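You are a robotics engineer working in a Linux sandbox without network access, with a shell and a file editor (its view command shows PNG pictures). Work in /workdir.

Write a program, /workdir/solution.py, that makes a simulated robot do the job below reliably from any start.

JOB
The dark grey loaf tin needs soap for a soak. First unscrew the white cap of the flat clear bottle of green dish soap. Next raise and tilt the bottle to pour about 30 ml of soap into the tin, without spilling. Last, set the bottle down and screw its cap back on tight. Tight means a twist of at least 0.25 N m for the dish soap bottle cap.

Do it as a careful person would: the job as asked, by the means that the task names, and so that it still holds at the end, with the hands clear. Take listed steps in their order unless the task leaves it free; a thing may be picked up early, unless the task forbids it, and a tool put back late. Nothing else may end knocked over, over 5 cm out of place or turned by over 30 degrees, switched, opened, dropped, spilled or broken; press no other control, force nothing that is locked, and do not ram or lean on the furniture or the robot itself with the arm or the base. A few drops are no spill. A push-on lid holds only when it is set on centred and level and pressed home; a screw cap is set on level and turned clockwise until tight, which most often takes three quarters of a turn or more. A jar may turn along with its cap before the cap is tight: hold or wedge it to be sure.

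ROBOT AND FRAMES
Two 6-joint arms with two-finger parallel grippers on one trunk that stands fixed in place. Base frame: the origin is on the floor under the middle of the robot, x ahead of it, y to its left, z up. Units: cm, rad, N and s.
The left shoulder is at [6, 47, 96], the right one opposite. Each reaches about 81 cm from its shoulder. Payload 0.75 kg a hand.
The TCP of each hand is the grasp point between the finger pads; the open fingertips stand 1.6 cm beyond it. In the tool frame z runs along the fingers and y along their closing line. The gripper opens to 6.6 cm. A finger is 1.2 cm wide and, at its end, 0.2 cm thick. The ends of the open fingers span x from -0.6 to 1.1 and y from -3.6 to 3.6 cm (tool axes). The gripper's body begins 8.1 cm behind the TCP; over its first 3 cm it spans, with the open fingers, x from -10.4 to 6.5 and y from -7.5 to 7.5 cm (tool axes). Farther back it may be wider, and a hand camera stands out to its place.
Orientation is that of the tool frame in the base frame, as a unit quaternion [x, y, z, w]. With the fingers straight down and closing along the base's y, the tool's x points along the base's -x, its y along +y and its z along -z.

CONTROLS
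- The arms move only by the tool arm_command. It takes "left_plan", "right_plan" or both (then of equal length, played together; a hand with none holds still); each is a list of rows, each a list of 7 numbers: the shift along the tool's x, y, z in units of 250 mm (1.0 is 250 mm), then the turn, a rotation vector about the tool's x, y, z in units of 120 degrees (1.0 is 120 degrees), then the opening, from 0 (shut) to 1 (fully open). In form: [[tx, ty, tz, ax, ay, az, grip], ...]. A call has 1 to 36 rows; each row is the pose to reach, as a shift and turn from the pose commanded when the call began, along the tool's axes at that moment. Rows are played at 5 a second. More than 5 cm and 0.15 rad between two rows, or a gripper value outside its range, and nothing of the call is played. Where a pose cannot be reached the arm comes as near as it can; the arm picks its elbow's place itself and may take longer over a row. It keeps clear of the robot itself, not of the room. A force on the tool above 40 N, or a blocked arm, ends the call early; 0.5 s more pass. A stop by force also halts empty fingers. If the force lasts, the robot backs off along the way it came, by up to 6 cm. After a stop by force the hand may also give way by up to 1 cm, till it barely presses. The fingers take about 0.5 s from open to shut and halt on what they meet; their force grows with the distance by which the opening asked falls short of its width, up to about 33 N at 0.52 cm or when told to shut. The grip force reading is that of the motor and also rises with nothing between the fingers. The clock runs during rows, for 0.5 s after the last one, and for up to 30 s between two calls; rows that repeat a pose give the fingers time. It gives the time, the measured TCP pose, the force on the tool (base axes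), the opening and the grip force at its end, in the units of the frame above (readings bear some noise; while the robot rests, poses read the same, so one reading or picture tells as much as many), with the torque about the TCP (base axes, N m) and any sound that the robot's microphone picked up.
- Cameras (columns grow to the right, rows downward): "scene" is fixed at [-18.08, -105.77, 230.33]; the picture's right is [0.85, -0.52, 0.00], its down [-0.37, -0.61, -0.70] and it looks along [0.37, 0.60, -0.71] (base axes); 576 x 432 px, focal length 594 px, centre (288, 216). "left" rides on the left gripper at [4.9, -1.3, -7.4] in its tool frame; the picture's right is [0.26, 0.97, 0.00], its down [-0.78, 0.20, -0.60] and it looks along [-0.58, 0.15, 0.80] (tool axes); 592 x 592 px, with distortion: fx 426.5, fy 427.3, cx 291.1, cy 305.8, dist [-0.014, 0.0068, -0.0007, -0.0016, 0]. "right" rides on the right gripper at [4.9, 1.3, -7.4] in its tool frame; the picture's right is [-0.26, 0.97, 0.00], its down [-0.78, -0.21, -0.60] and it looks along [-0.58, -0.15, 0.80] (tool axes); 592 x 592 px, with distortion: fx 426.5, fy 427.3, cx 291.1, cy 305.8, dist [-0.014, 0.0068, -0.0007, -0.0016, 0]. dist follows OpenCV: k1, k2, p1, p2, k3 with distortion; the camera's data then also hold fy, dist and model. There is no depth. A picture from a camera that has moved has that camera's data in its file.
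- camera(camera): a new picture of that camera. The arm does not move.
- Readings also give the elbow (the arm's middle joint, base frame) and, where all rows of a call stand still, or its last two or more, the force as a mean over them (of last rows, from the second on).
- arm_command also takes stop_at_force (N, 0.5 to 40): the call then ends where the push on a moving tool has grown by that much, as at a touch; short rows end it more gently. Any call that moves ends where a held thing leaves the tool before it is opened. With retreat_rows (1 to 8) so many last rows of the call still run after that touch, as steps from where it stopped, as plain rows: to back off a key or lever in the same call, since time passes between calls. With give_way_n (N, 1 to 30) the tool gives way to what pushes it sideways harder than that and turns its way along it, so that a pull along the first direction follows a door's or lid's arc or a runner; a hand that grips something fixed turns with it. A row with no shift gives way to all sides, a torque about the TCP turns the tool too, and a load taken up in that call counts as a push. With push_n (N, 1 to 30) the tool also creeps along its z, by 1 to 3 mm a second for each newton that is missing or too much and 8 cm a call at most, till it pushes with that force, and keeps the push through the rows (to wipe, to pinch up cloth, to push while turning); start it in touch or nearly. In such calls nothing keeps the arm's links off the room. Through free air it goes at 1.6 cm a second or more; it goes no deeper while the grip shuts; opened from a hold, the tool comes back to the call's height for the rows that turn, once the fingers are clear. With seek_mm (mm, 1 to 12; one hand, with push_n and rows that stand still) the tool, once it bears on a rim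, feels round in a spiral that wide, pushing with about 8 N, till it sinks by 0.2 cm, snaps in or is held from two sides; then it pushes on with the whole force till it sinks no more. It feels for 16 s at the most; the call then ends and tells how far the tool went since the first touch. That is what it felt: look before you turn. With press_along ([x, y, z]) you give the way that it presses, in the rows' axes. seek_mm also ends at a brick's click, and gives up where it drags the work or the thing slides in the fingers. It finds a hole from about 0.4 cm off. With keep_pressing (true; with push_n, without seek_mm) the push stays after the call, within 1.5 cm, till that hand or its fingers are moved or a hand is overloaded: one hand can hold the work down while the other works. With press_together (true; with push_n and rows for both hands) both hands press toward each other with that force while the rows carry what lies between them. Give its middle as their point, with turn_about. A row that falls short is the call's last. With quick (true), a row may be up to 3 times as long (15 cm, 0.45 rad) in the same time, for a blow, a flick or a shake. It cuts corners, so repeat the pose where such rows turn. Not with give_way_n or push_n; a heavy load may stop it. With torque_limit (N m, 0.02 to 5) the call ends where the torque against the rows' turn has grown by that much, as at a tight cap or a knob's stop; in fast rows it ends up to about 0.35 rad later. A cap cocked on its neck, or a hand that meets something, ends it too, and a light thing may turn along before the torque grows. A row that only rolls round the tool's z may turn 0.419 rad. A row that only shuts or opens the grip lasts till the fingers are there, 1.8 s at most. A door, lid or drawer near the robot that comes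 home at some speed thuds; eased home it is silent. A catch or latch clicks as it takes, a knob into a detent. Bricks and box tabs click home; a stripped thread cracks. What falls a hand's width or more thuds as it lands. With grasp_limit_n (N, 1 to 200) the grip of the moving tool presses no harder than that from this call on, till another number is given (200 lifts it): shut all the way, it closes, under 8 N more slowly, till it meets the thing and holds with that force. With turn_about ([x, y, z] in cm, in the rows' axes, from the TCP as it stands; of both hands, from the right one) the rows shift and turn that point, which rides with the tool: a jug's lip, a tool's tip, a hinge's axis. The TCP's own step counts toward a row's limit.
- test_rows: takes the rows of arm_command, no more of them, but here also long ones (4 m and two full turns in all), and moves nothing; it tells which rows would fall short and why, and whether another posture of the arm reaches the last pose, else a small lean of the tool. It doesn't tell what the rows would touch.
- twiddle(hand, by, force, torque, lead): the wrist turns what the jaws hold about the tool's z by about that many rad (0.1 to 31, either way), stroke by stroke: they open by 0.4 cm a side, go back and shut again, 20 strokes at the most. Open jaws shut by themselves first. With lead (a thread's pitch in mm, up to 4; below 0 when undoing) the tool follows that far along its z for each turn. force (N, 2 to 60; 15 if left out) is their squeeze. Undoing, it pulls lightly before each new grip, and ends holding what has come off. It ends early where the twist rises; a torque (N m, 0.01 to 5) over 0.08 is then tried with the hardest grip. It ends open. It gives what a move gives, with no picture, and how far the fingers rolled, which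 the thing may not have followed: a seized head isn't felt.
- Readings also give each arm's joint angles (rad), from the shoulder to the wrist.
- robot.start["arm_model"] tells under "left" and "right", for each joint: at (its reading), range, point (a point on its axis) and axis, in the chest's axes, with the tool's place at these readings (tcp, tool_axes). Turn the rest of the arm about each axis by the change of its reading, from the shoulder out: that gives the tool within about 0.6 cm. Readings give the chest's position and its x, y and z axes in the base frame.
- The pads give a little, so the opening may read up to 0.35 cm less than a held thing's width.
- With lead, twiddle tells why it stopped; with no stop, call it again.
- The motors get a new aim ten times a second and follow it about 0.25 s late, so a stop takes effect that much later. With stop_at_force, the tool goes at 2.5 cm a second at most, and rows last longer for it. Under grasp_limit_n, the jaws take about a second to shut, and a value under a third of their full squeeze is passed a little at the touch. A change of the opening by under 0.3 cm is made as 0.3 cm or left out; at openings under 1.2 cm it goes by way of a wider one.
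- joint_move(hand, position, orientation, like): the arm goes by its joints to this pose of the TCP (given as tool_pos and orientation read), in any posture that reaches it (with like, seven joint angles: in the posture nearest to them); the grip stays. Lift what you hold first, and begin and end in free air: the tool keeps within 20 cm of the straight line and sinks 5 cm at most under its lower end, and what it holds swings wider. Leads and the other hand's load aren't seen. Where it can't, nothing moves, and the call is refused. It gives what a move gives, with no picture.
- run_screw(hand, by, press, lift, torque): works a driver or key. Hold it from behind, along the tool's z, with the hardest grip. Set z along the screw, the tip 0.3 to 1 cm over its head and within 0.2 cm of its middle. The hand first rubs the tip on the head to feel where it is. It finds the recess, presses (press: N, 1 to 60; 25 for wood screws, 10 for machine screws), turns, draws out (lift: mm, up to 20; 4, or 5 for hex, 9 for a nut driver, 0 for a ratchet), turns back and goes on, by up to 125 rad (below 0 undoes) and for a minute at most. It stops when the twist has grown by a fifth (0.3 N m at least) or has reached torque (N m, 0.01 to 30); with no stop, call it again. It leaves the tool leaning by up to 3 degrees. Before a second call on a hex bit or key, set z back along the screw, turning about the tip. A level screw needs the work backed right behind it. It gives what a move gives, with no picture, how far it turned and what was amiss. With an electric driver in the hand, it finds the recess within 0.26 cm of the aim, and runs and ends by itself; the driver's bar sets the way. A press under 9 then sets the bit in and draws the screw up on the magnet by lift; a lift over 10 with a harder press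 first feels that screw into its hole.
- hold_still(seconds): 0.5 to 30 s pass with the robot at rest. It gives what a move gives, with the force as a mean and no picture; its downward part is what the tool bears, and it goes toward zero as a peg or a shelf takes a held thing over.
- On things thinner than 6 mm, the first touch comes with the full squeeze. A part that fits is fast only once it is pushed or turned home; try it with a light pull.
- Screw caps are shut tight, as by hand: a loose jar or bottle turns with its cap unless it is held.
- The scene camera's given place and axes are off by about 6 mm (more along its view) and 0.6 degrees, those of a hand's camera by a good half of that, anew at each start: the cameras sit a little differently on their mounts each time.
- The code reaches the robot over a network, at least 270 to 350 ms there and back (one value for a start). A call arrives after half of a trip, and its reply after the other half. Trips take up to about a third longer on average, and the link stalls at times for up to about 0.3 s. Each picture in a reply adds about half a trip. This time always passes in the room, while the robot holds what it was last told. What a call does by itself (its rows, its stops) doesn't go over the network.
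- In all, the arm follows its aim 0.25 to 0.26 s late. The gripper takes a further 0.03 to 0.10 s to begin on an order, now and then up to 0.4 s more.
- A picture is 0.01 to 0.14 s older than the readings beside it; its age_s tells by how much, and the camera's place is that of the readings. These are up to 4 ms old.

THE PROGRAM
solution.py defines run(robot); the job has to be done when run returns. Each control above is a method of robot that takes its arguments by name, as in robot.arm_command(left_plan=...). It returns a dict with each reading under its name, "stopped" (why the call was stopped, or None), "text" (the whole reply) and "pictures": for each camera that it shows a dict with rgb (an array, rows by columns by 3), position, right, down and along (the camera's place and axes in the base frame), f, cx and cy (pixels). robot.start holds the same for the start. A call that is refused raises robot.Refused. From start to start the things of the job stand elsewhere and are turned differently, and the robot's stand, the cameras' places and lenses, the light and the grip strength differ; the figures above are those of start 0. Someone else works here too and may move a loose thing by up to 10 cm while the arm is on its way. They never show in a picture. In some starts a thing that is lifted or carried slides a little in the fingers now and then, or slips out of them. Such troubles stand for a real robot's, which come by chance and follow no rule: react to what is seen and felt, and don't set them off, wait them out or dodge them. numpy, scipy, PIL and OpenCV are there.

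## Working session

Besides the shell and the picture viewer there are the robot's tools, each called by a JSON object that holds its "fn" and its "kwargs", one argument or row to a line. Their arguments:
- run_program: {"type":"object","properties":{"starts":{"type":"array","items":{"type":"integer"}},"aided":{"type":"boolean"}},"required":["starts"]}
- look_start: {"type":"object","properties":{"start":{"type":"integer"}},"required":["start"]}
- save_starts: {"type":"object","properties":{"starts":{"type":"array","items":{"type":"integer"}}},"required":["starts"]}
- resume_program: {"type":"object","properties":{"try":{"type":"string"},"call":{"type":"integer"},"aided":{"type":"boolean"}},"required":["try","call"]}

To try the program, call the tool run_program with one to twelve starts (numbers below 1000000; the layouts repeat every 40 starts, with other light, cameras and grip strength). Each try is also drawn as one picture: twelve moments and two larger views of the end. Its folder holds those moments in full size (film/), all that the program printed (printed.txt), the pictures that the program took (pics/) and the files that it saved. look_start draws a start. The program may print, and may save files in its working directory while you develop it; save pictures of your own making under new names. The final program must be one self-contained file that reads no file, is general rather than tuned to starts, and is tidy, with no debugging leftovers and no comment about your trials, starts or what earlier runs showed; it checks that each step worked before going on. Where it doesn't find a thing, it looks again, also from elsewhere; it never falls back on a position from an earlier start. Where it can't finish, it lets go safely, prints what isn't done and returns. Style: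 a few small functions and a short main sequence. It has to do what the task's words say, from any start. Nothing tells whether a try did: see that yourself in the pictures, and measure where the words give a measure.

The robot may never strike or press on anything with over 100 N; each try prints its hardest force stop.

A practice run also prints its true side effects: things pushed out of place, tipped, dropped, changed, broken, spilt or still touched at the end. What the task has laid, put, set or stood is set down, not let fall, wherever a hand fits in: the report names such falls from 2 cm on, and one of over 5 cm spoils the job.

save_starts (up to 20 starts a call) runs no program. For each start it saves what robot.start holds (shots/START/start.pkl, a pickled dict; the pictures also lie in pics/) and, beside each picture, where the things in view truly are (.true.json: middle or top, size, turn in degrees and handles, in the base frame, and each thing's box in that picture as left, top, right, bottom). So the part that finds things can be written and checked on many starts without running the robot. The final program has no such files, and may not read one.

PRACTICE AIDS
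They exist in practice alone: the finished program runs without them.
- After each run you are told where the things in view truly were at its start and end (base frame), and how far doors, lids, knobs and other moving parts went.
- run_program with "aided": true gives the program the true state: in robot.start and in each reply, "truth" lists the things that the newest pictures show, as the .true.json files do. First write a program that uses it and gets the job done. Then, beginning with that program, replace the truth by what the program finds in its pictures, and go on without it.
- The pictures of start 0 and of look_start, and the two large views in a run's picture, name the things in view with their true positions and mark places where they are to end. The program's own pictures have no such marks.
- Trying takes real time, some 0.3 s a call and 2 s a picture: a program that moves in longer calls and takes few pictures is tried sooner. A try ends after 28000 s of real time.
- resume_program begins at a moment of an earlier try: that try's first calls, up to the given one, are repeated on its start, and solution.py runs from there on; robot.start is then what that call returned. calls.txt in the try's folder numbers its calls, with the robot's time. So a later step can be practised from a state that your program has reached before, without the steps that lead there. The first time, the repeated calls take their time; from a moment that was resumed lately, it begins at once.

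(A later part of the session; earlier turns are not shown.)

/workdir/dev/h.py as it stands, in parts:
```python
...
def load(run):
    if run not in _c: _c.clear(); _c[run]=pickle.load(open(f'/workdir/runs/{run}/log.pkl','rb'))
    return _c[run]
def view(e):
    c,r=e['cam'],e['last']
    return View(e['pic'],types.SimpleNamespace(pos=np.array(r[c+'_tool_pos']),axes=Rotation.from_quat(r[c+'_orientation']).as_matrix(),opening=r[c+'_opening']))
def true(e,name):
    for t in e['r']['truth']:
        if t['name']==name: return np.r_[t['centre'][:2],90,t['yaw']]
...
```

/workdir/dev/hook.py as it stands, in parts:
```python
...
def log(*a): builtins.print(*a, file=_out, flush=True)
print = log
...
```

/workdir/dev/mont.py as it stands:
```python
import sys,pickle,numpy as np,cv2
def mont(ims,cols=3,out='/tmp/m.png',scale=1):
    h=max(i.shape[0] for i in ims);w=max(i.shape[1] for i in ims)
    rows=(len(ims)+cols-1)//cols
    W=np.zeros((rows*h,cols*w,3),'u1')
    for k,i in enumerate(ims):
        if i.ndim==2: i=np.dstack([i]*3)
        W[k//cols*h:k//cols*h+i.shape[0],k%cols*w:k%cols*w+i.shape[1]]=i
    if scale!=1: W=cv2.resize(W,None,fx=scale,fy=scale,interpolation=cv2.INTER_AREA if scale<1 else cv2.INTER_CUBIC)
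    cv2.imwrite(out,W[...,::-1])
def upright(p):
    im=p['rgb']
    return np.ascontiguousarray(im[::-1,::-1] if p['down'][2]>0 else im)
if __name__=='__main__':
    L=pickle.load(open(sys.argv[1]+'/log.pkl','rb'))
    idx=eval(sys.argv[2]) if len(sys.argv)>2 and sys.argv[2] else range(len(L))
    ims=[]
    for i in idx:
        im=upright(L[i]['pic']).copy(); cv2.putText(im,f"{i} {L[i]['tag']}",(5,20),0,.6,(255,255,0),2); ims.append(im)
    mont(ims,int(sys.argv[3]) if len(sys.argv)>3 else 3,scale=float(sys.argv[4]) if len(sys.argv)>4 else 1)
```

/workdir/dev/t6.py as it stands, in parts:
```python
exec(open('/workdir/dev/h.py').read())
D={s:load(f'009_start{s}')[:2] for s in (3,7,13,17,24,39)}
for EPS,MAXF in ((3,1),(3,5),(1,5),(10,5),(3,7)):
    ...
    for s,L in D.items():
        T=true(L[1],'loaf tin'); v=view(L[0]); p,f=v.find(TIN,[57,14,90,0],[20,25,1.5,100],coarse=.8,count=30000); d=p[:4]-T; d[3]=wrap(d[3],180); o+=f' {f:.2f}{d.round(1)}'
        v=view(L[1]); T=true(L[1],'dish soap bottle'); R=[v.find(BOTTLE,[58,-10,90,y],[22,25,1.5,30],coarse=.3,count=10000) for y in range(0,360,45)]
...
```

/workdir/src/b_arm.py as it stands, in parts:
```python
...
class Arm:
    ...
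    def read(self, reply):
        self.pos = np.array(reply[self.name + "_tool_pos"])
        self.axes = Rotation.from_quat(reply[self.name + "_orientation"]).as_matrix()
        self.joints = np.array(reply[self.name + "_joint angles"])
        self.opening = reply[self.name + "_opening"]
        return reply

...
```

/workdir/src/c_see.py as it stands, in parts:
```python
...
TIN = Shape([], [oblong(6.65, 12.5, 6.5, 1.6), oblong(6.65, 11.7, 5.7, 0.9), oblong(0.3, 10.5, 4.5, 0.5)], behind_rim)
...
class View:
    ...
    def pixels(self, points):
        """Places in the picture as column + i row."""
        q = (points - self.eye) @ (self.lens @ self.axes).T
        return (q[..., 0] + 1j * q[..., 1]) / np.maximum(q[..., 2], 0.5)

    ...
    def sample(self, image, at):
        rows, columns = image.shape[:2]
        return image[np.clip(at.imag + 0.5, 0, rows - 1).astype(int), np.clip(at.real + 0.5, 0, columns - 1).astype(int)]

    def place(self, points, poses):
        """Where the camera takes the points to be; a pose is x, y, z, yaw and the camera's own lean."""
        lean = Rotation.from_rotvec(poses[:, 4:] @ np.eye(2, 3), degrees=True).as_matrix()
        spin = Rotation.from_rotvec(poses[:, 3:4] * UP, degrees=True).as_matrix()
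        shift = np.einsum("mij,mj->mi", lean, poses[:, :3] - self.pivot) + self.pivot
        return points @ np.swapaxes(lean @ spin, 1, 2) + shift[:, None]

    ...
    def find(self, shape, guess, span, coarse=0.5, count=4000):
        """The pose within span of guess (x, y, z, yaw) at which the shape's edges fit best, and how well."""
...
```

View /tmp/m1.png

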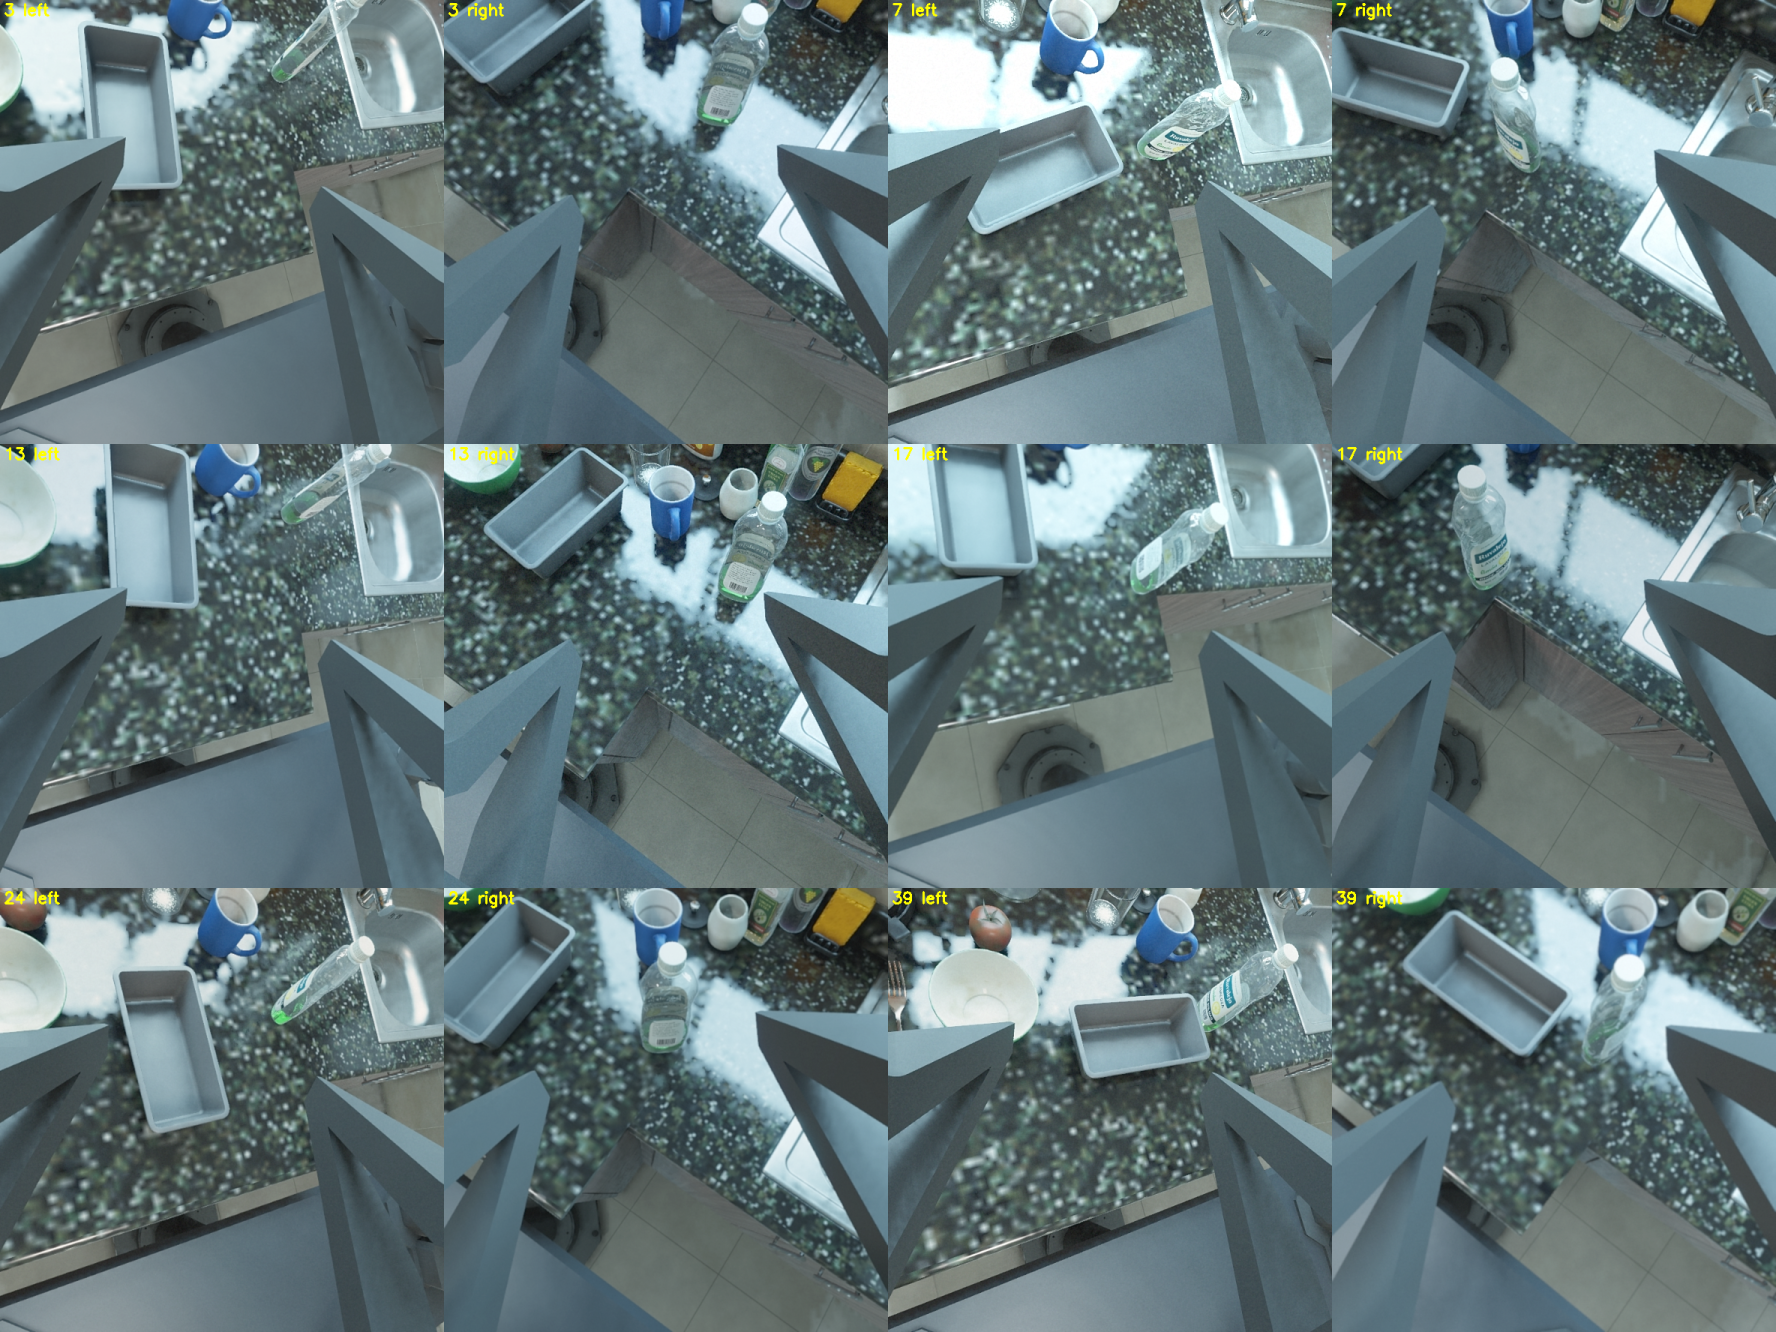

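```bash
cd /workdir && python dev/mont.py runs/007_start1 "[1,7,11,14,17,20,23,26,27]" 3 0.9; ls runs/007_start1; cat runs/007_start1/printed.txt | cut -c1-200 | head -60; ls dev; cat dev/base.py | head -30
```

```text
calls.txt
film
film.png
log.pkl
out.txt
pics
printed.txt
solution.py
base.py
e1.py
e2.py
e3.py
e4.py
e5.py
e6.py
e7.py
e8.py
e9.py
fm.py
h.py
hook.py
mont.py
ov.py
rect.py
t.py
t1.py
t2.py
t3.py
t4.py
t5.py
t6.py
top.py
import numpy as np, cv2, pickle, json
from scipy.spatial.transform import Rotation as Rot

UP = np.array([0., 0., 1.])
def unit(v):
    v = np.asarray(v, float); return v / np.linalg.norm(v)
def rot(axis, deg):
    return Rot.from_rotvec(unit(axis) * np.radians(deg)).as_matrix()
def frame(yaw, pitch, roll=0.):
    """Fingers head along yaw, pitch degrees below level; camera beneath at roll 0."""
    return rot(UP, yaw) @ rot([0, 1, 0], 90 + pitch) @ rot(UP, roll)

ARMS = []
class Arm:
    def __init__(s, robot, name):
        s.robot, s.name = robot, name
        s.read(robot.start); s.p, s.R = s.pos.copy(), s.axes.copy(); s.grip = 1.; ARMS.append(s)
    def read(s, r):
        n = s.name; s.r = r
        s.pos = np.array(r[n + '_tool_pos']); s.axes = Rot.from_quat(r[n + '_orientation']).as_matrix()
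        s.force = np.array(r[n + '_ft_force']); s.moment = np.array(r[n + '_moment'])
        s.opening = r[n + '_opening']; s.q = np.array(r[n + '_joint angles'])
        return r
    def jump(s, p, R, **k):
        k.setdefault('like', [float(x) for x in natural(s.name, p, R)])
        r = s.robot.joint_move(hand=s.name, position=list(map(float, p)), orientation=list(Rot.from_matrix(R).as_quat()), **k)
        s.p, s.R = np.array(p, float), R
        return s.read(r)
    def play(s, poses, **k):
        for i in range(0, len(poses), 36):
```

View /tmp/m.png

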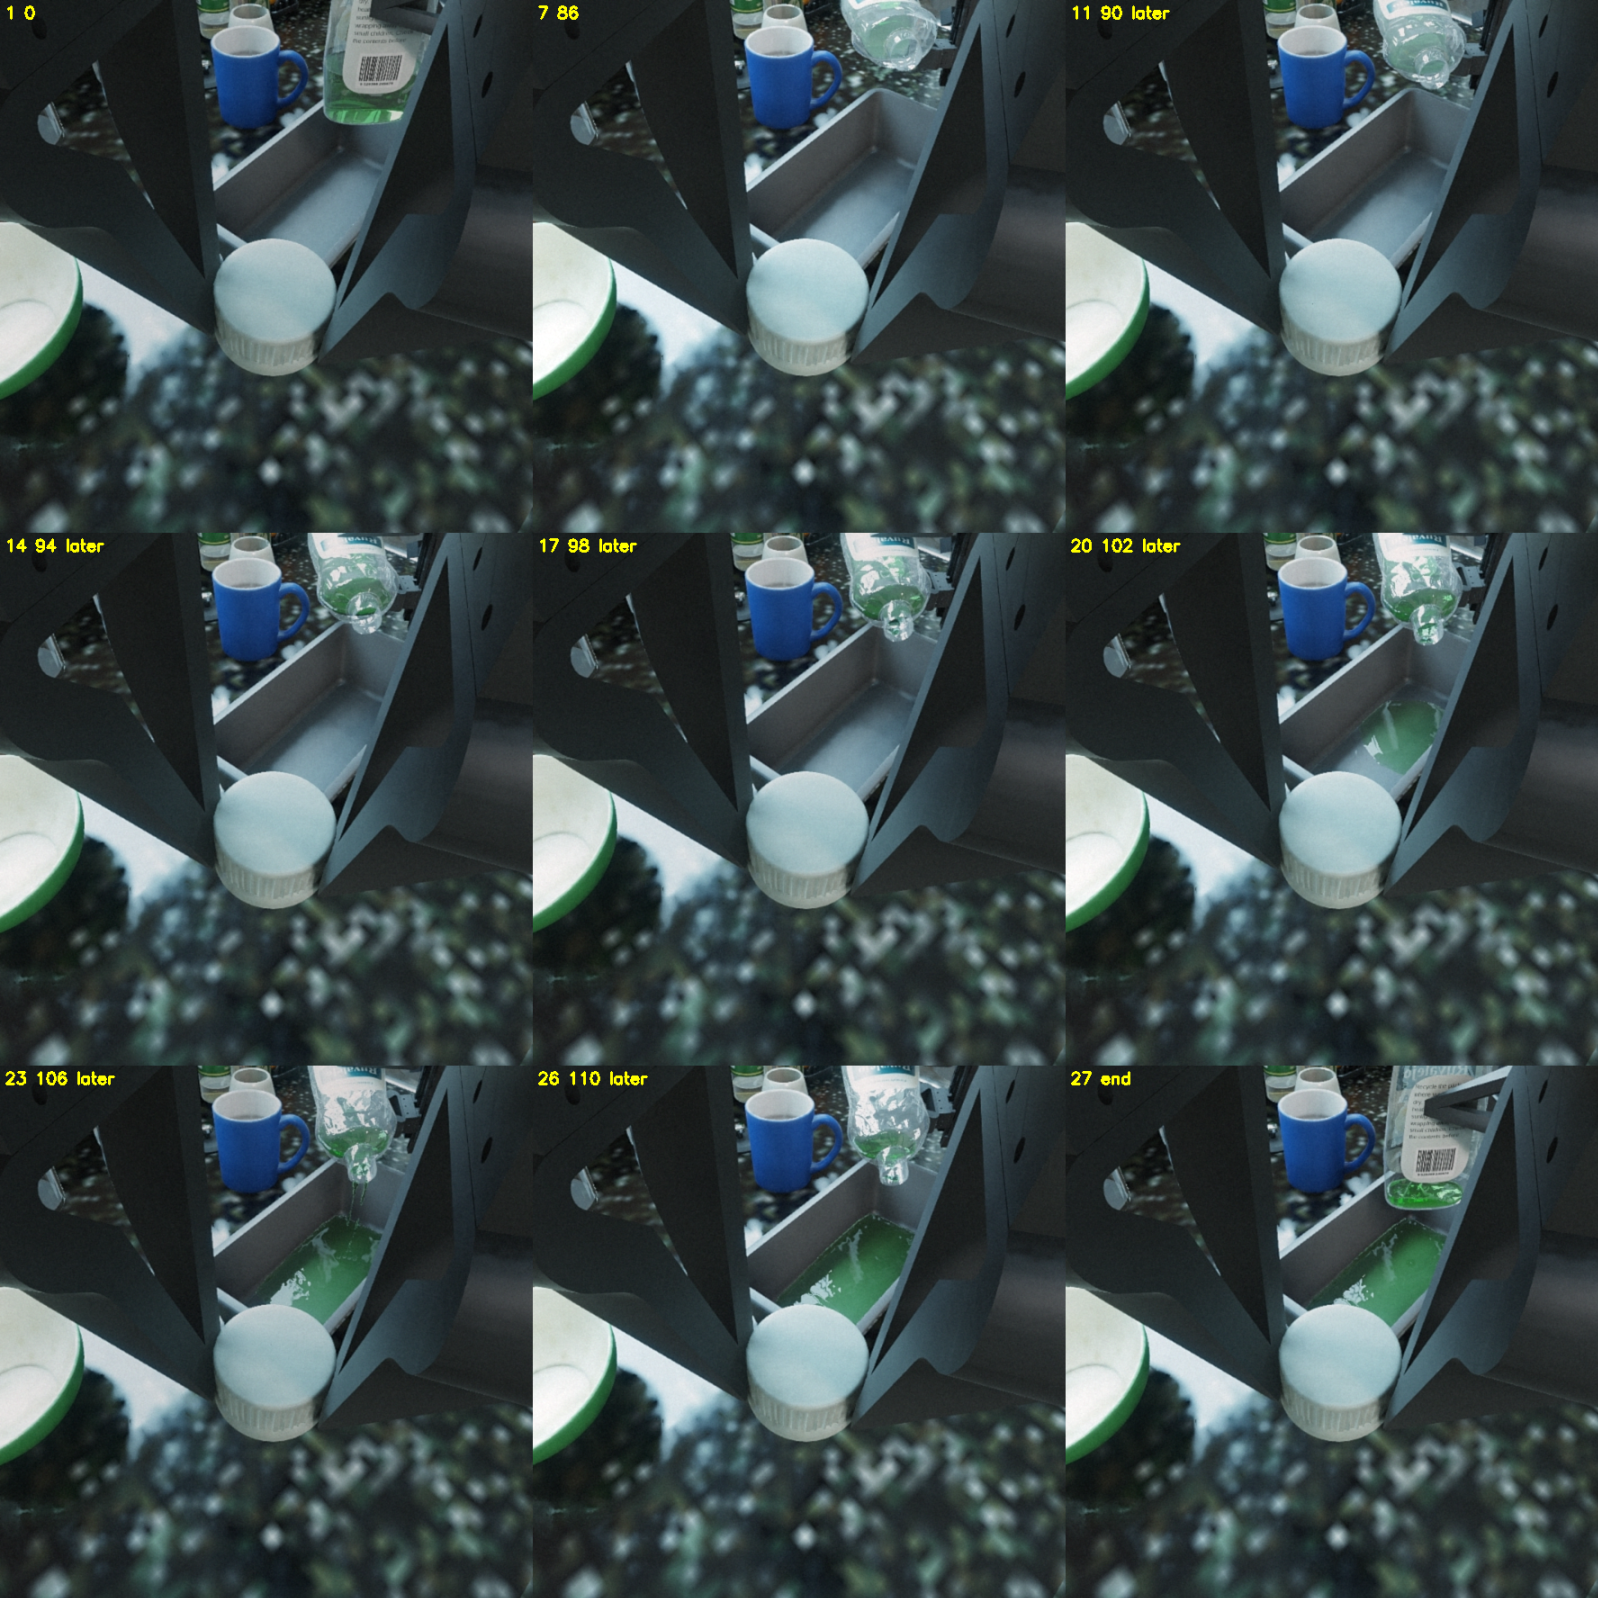

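```bash
cd /workdir && sed -i 's/^EPS, ROUNDS.*/EPS, ROUNDS, STEP, MAXF, FINE = 3.0, 12, 0.3, 1, 0.6/' src/c_see.py && python - <<'E'
import pickle
s=pickle.load(open('shots/7/start.pkl','rb'))
for j in s['arm_model']['right']['joints'] if 'joints' in s['arm_model']['right'] else s['arm_model']['right']: print(j)
E
cat > /tmp/a.py <<'E'
exec(open('/workdir/dev/h.py').read())
ims=[]
for s in (3,7,13,17,24,39):
    L=load(f'009_start{s}'); v=view(L[0]); T=true(L[1],'loaf tin')
    p,f=v.find(TIN,[57,14,90,0],[20,25,1.5,100],coarse=.8,count=30000); print(s,f,p[:4]-T,p[4:])
    X,Y=np.meshgrid(np.arange(15,55,.125),np.arange(-5,35,.125),indexing='ij')
    P=np.c_[X.ravel(),Y.ravel(),np.zeros(X.size)]
    at=v.pixels(v.place(P,np.r_[0,0,p[2],0,p[4:]][None])[0]).reshape(X.shape)
    top=v.sample(v.rgb,at); free=v.sample(v.free,at)
    g=np.log(top.mean(2)+10)
    d=np.abs(ndimage.gaussian_filter(g,1.2)-ndimage.gaussian_filter(g,4))
    e=ndimage.median_filter(d,21)
    ims+= [(255*(top/255)**.7*(.5+.5*free[...,None])).astype('u1')[::-1,::-1], (e*3000).clip(0,255).astype('u1')[::-1,::-1], ((e>.02)*255*free).astype('u1')[::-1,::-1]]
mont(ims,6,scale=.9)
E
python /tmp/a.py
```

```text
at
range
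point
axis
slides
tcp
tool_axes
3 0.831355894723412 [ 0.79 -0.3  -0.21  0.26] [0.8  0.34]
7 0.7922354885916907 [   1.99    0.03    0.14 -181.57] [0.52 3.89]
13 0.8479206587071255 [  -0.52   -0.6    -0.17 -181.27] [ 3.45 -4.72]
17 0.8735551486771327 [-0.19 -0.34 -0.21 -1.05] [ 0.37 -1.61]
24 0.8015330309195103 [ 1.    0.38 -0.1  -0.83] [0.64 1.08]
39 0.8222137840011927 [ 1.28 -0.19 -0.46  2.05] [-0.57  3.33]
```

View /tmp/m.png

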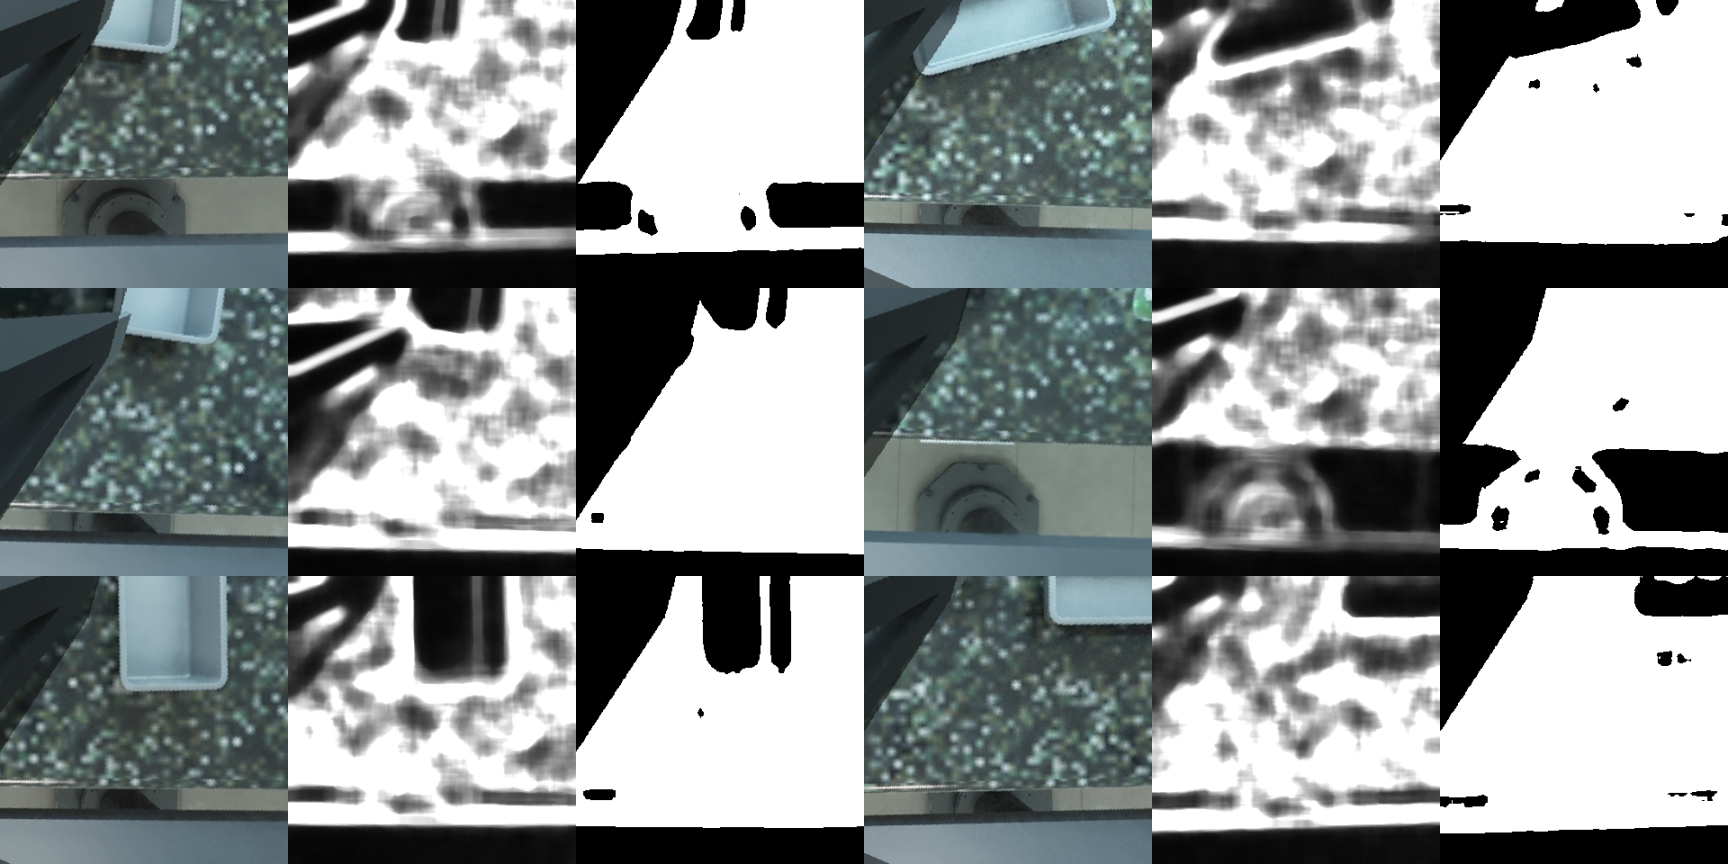

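```bash
cd /workdir && python - <<'E'
import pickle
s=pickle.load(open('shots/7/start.pkl','rb'))
print(s['arm_model']['right']['range'])
E
cat > /tmp/a.py <<'E'
exec(open('/workdir/dev/h.py').read())
ims=[]
for s in (3,7,13,17,24,39):
    L=load(f'009_start{s}'); v=view(L[0]); T=true(L[1],'loaf tin')
    p,f=v.find(TIN,T,[3,3,1.5,10],coarse=.4)
    xs=np.arange(45,18,-.25)
    X,Y=np.meshgrid(xs,np.arange(0,28,.125),indexing='ij')
    P=np.c_[X.ravel(),Y.ravel(),np.zeros(X.size)]
    at=v.pixels(v.place(P,np.r_[0,0,p[2],0,p[4:]][None])[0]).reshape(X.shape)
    g=np.log(v.sample(v.rgb,at).mean(2)+10)
    d=np.abs(ndimage.gaussian_filter1d(g,1.5)-ndimage.gaussian_filter1d(g,4))
    e=np.percentile(d,50,axis=1); 
    print(s,(e[::4]*1000).astype(int), xs[np.argmax(ndimage.median_filter(e,3)<.35*np.percentile(e,80))])
E
python /tmp/a.py; python - <<'E'
import pickle,numpy as np
for s in range(40):
    import json,glob
    T={t['name']:t for f in glob.glob(f'/workdir/shots/{s}/pics/*.true.json') for t in json.load(open(f))['things']}
    print(s,{k[:8]:np.round(v['centre'][:2]).astype(int).tolist() for k,v in T.items() if v['centre'][0]<62 and -35<v['centre'][1]<60 and 'soap' not in k and 'tin' not in k},end='; ')
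E
```

```text
[[-3.05433, 3.05433], [-1.81514, 1.22173], [0.0, 0.0], [0.03491, 3.10669], [-3.05433, 3.05433], [-1.8326, 2.19911], [-3.05433, 3.05433]]
3 [33 31 39 38 37 27 32 40 47 51 32 45 45 60 43 47  6  8 19 15 13 13  7 10  4  7  1] 29.5
7 [25 22 45 28 32 28 42 43 38 55 49 59 68 41 34 48 20 47 47 39 16 13 11 13  6  3  3] 24.75
13 [11 22 27 19 45 25 42 43 41 33 38 32 41 43 39 53 43 56 47 61 50 31  9  9  8 10  4] 45.0
17 [31 35 34 38 64 45 26 39 25 32 48 18  3  5  5  5  4  5 11  9  7 12 10  9  3  3  2] 33.5
24 [25 15 22 20 17 16 35 28 33 28 40 34 37 47 32 54 41 61 52 25 11 11 15  8  3  2  2] 25.0
39 [31 27 32 14 32 53 46 55 36 29 42 41 48 47 53 54 57 65 43 54 19 20 19 12 10  3  3] 25.5
0 {}; 1 {'porridge': [60, 44], 'used for': [60, 56]}; 2 {'porridge': [60, 38], 'used for': [60, 51], 'greasy s': [60, 56]}; 3 {}; 4 {'porridge': [60, 34], 'used for': [60, 46], 'greasy s': [60, 51]}; 5 {'porridge': [60, 34], 'used for': [60, 46], 'greasy s': [60, 51]}; 6 {'porridge': [60, 44], 'used for': [60, 56]}; 7 {'porridge': [60, 44], 'used for': [60, 56]}; 8 {'porridge': [60, 38], 'used for': [60, 51], 'greasy s': [60, 56]}; 9 {'porridge': [60, 48]}; 10 {'porridge': [60, 34], 'used for': [60, 46], 'greasy s': [60, 51]}; 11 {'porridge': [60, 38], 'used for': [60, 51], 'greasy s': [60, 56]}; 12 {'porridge': [60, 38], 'used for': [60, 51], 'greasy s': [60, 56]}; 13 {'porridge': [60, 34], 'used for': [60, 46], 'greasy s': [60, 51]}; 14 {'porridge': [60, 38], 'used for': [60, 51], 'greasy s': [60, 56]}; 15 {'porridge': [60, 34], 'used for': [60, 46], 'greasy s': [60, 51]}; 16 {}; 17 {}; 18 {'porridge': [60, 34], 'used for': [60, 46], 'greasy s': [60, 51]}; 19 {}; 20 {'porridge': [60, 38], 'used for': [60, 51], 'greasy s': [60, 56]}; 21 {'porridge': [60, 48]}; 22 {'porridge': [60, 48]};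 23 {'porridge': [60, 34], 'used for': [60, 46], 'greasy s': [60, 51]}; 24 {'porridge': [60, 34], 'used for': [60, 46], 'greasy s': [60, 51]}; 25 {'porridge': [60, 44], 'used for': [60, 56]}; 26 {'porridge': [60, 44], 'used for': [60, 56]}; 27 {'porridge': [60, 44], 'used for': [60, 56]}; 28 {'porridge': [60, 34], 'used for': [60, 46], 'greasy s': [60, 51]}; 29 {'porridge': [60, 34], 'used for': [60, 46], 'greasy s': [60, 51]}; 30 {'porridge': [60, 44], 'used for': [60, 56]}; 31 {'porridge': [60, 34], 'used for': [60, 46], 'greasy s': [60, 51]}; 32 {'porridge': [60, 44], 'used for': [60, 56]}; 33 {'porridge': [60, 44], 'used for': [60, 56]}; 34 {'porridge': [60, 44], 'used for': [60, 56]}; 35 {'porridge': [60, 44], 'used for': [60, 56]}; 36 {'porridge': [60, 34], 'used for': [60, 46], 'greasy s': [60, 51]}; 37 {'porridge': [60, 44], 'used for': [60, 56]}; 38 {}; 39 {'mug of c': [59, 52], 'greasy s': [60, 41], 'used for': [60, 36], 'porridge': [60, 24]}; 
```

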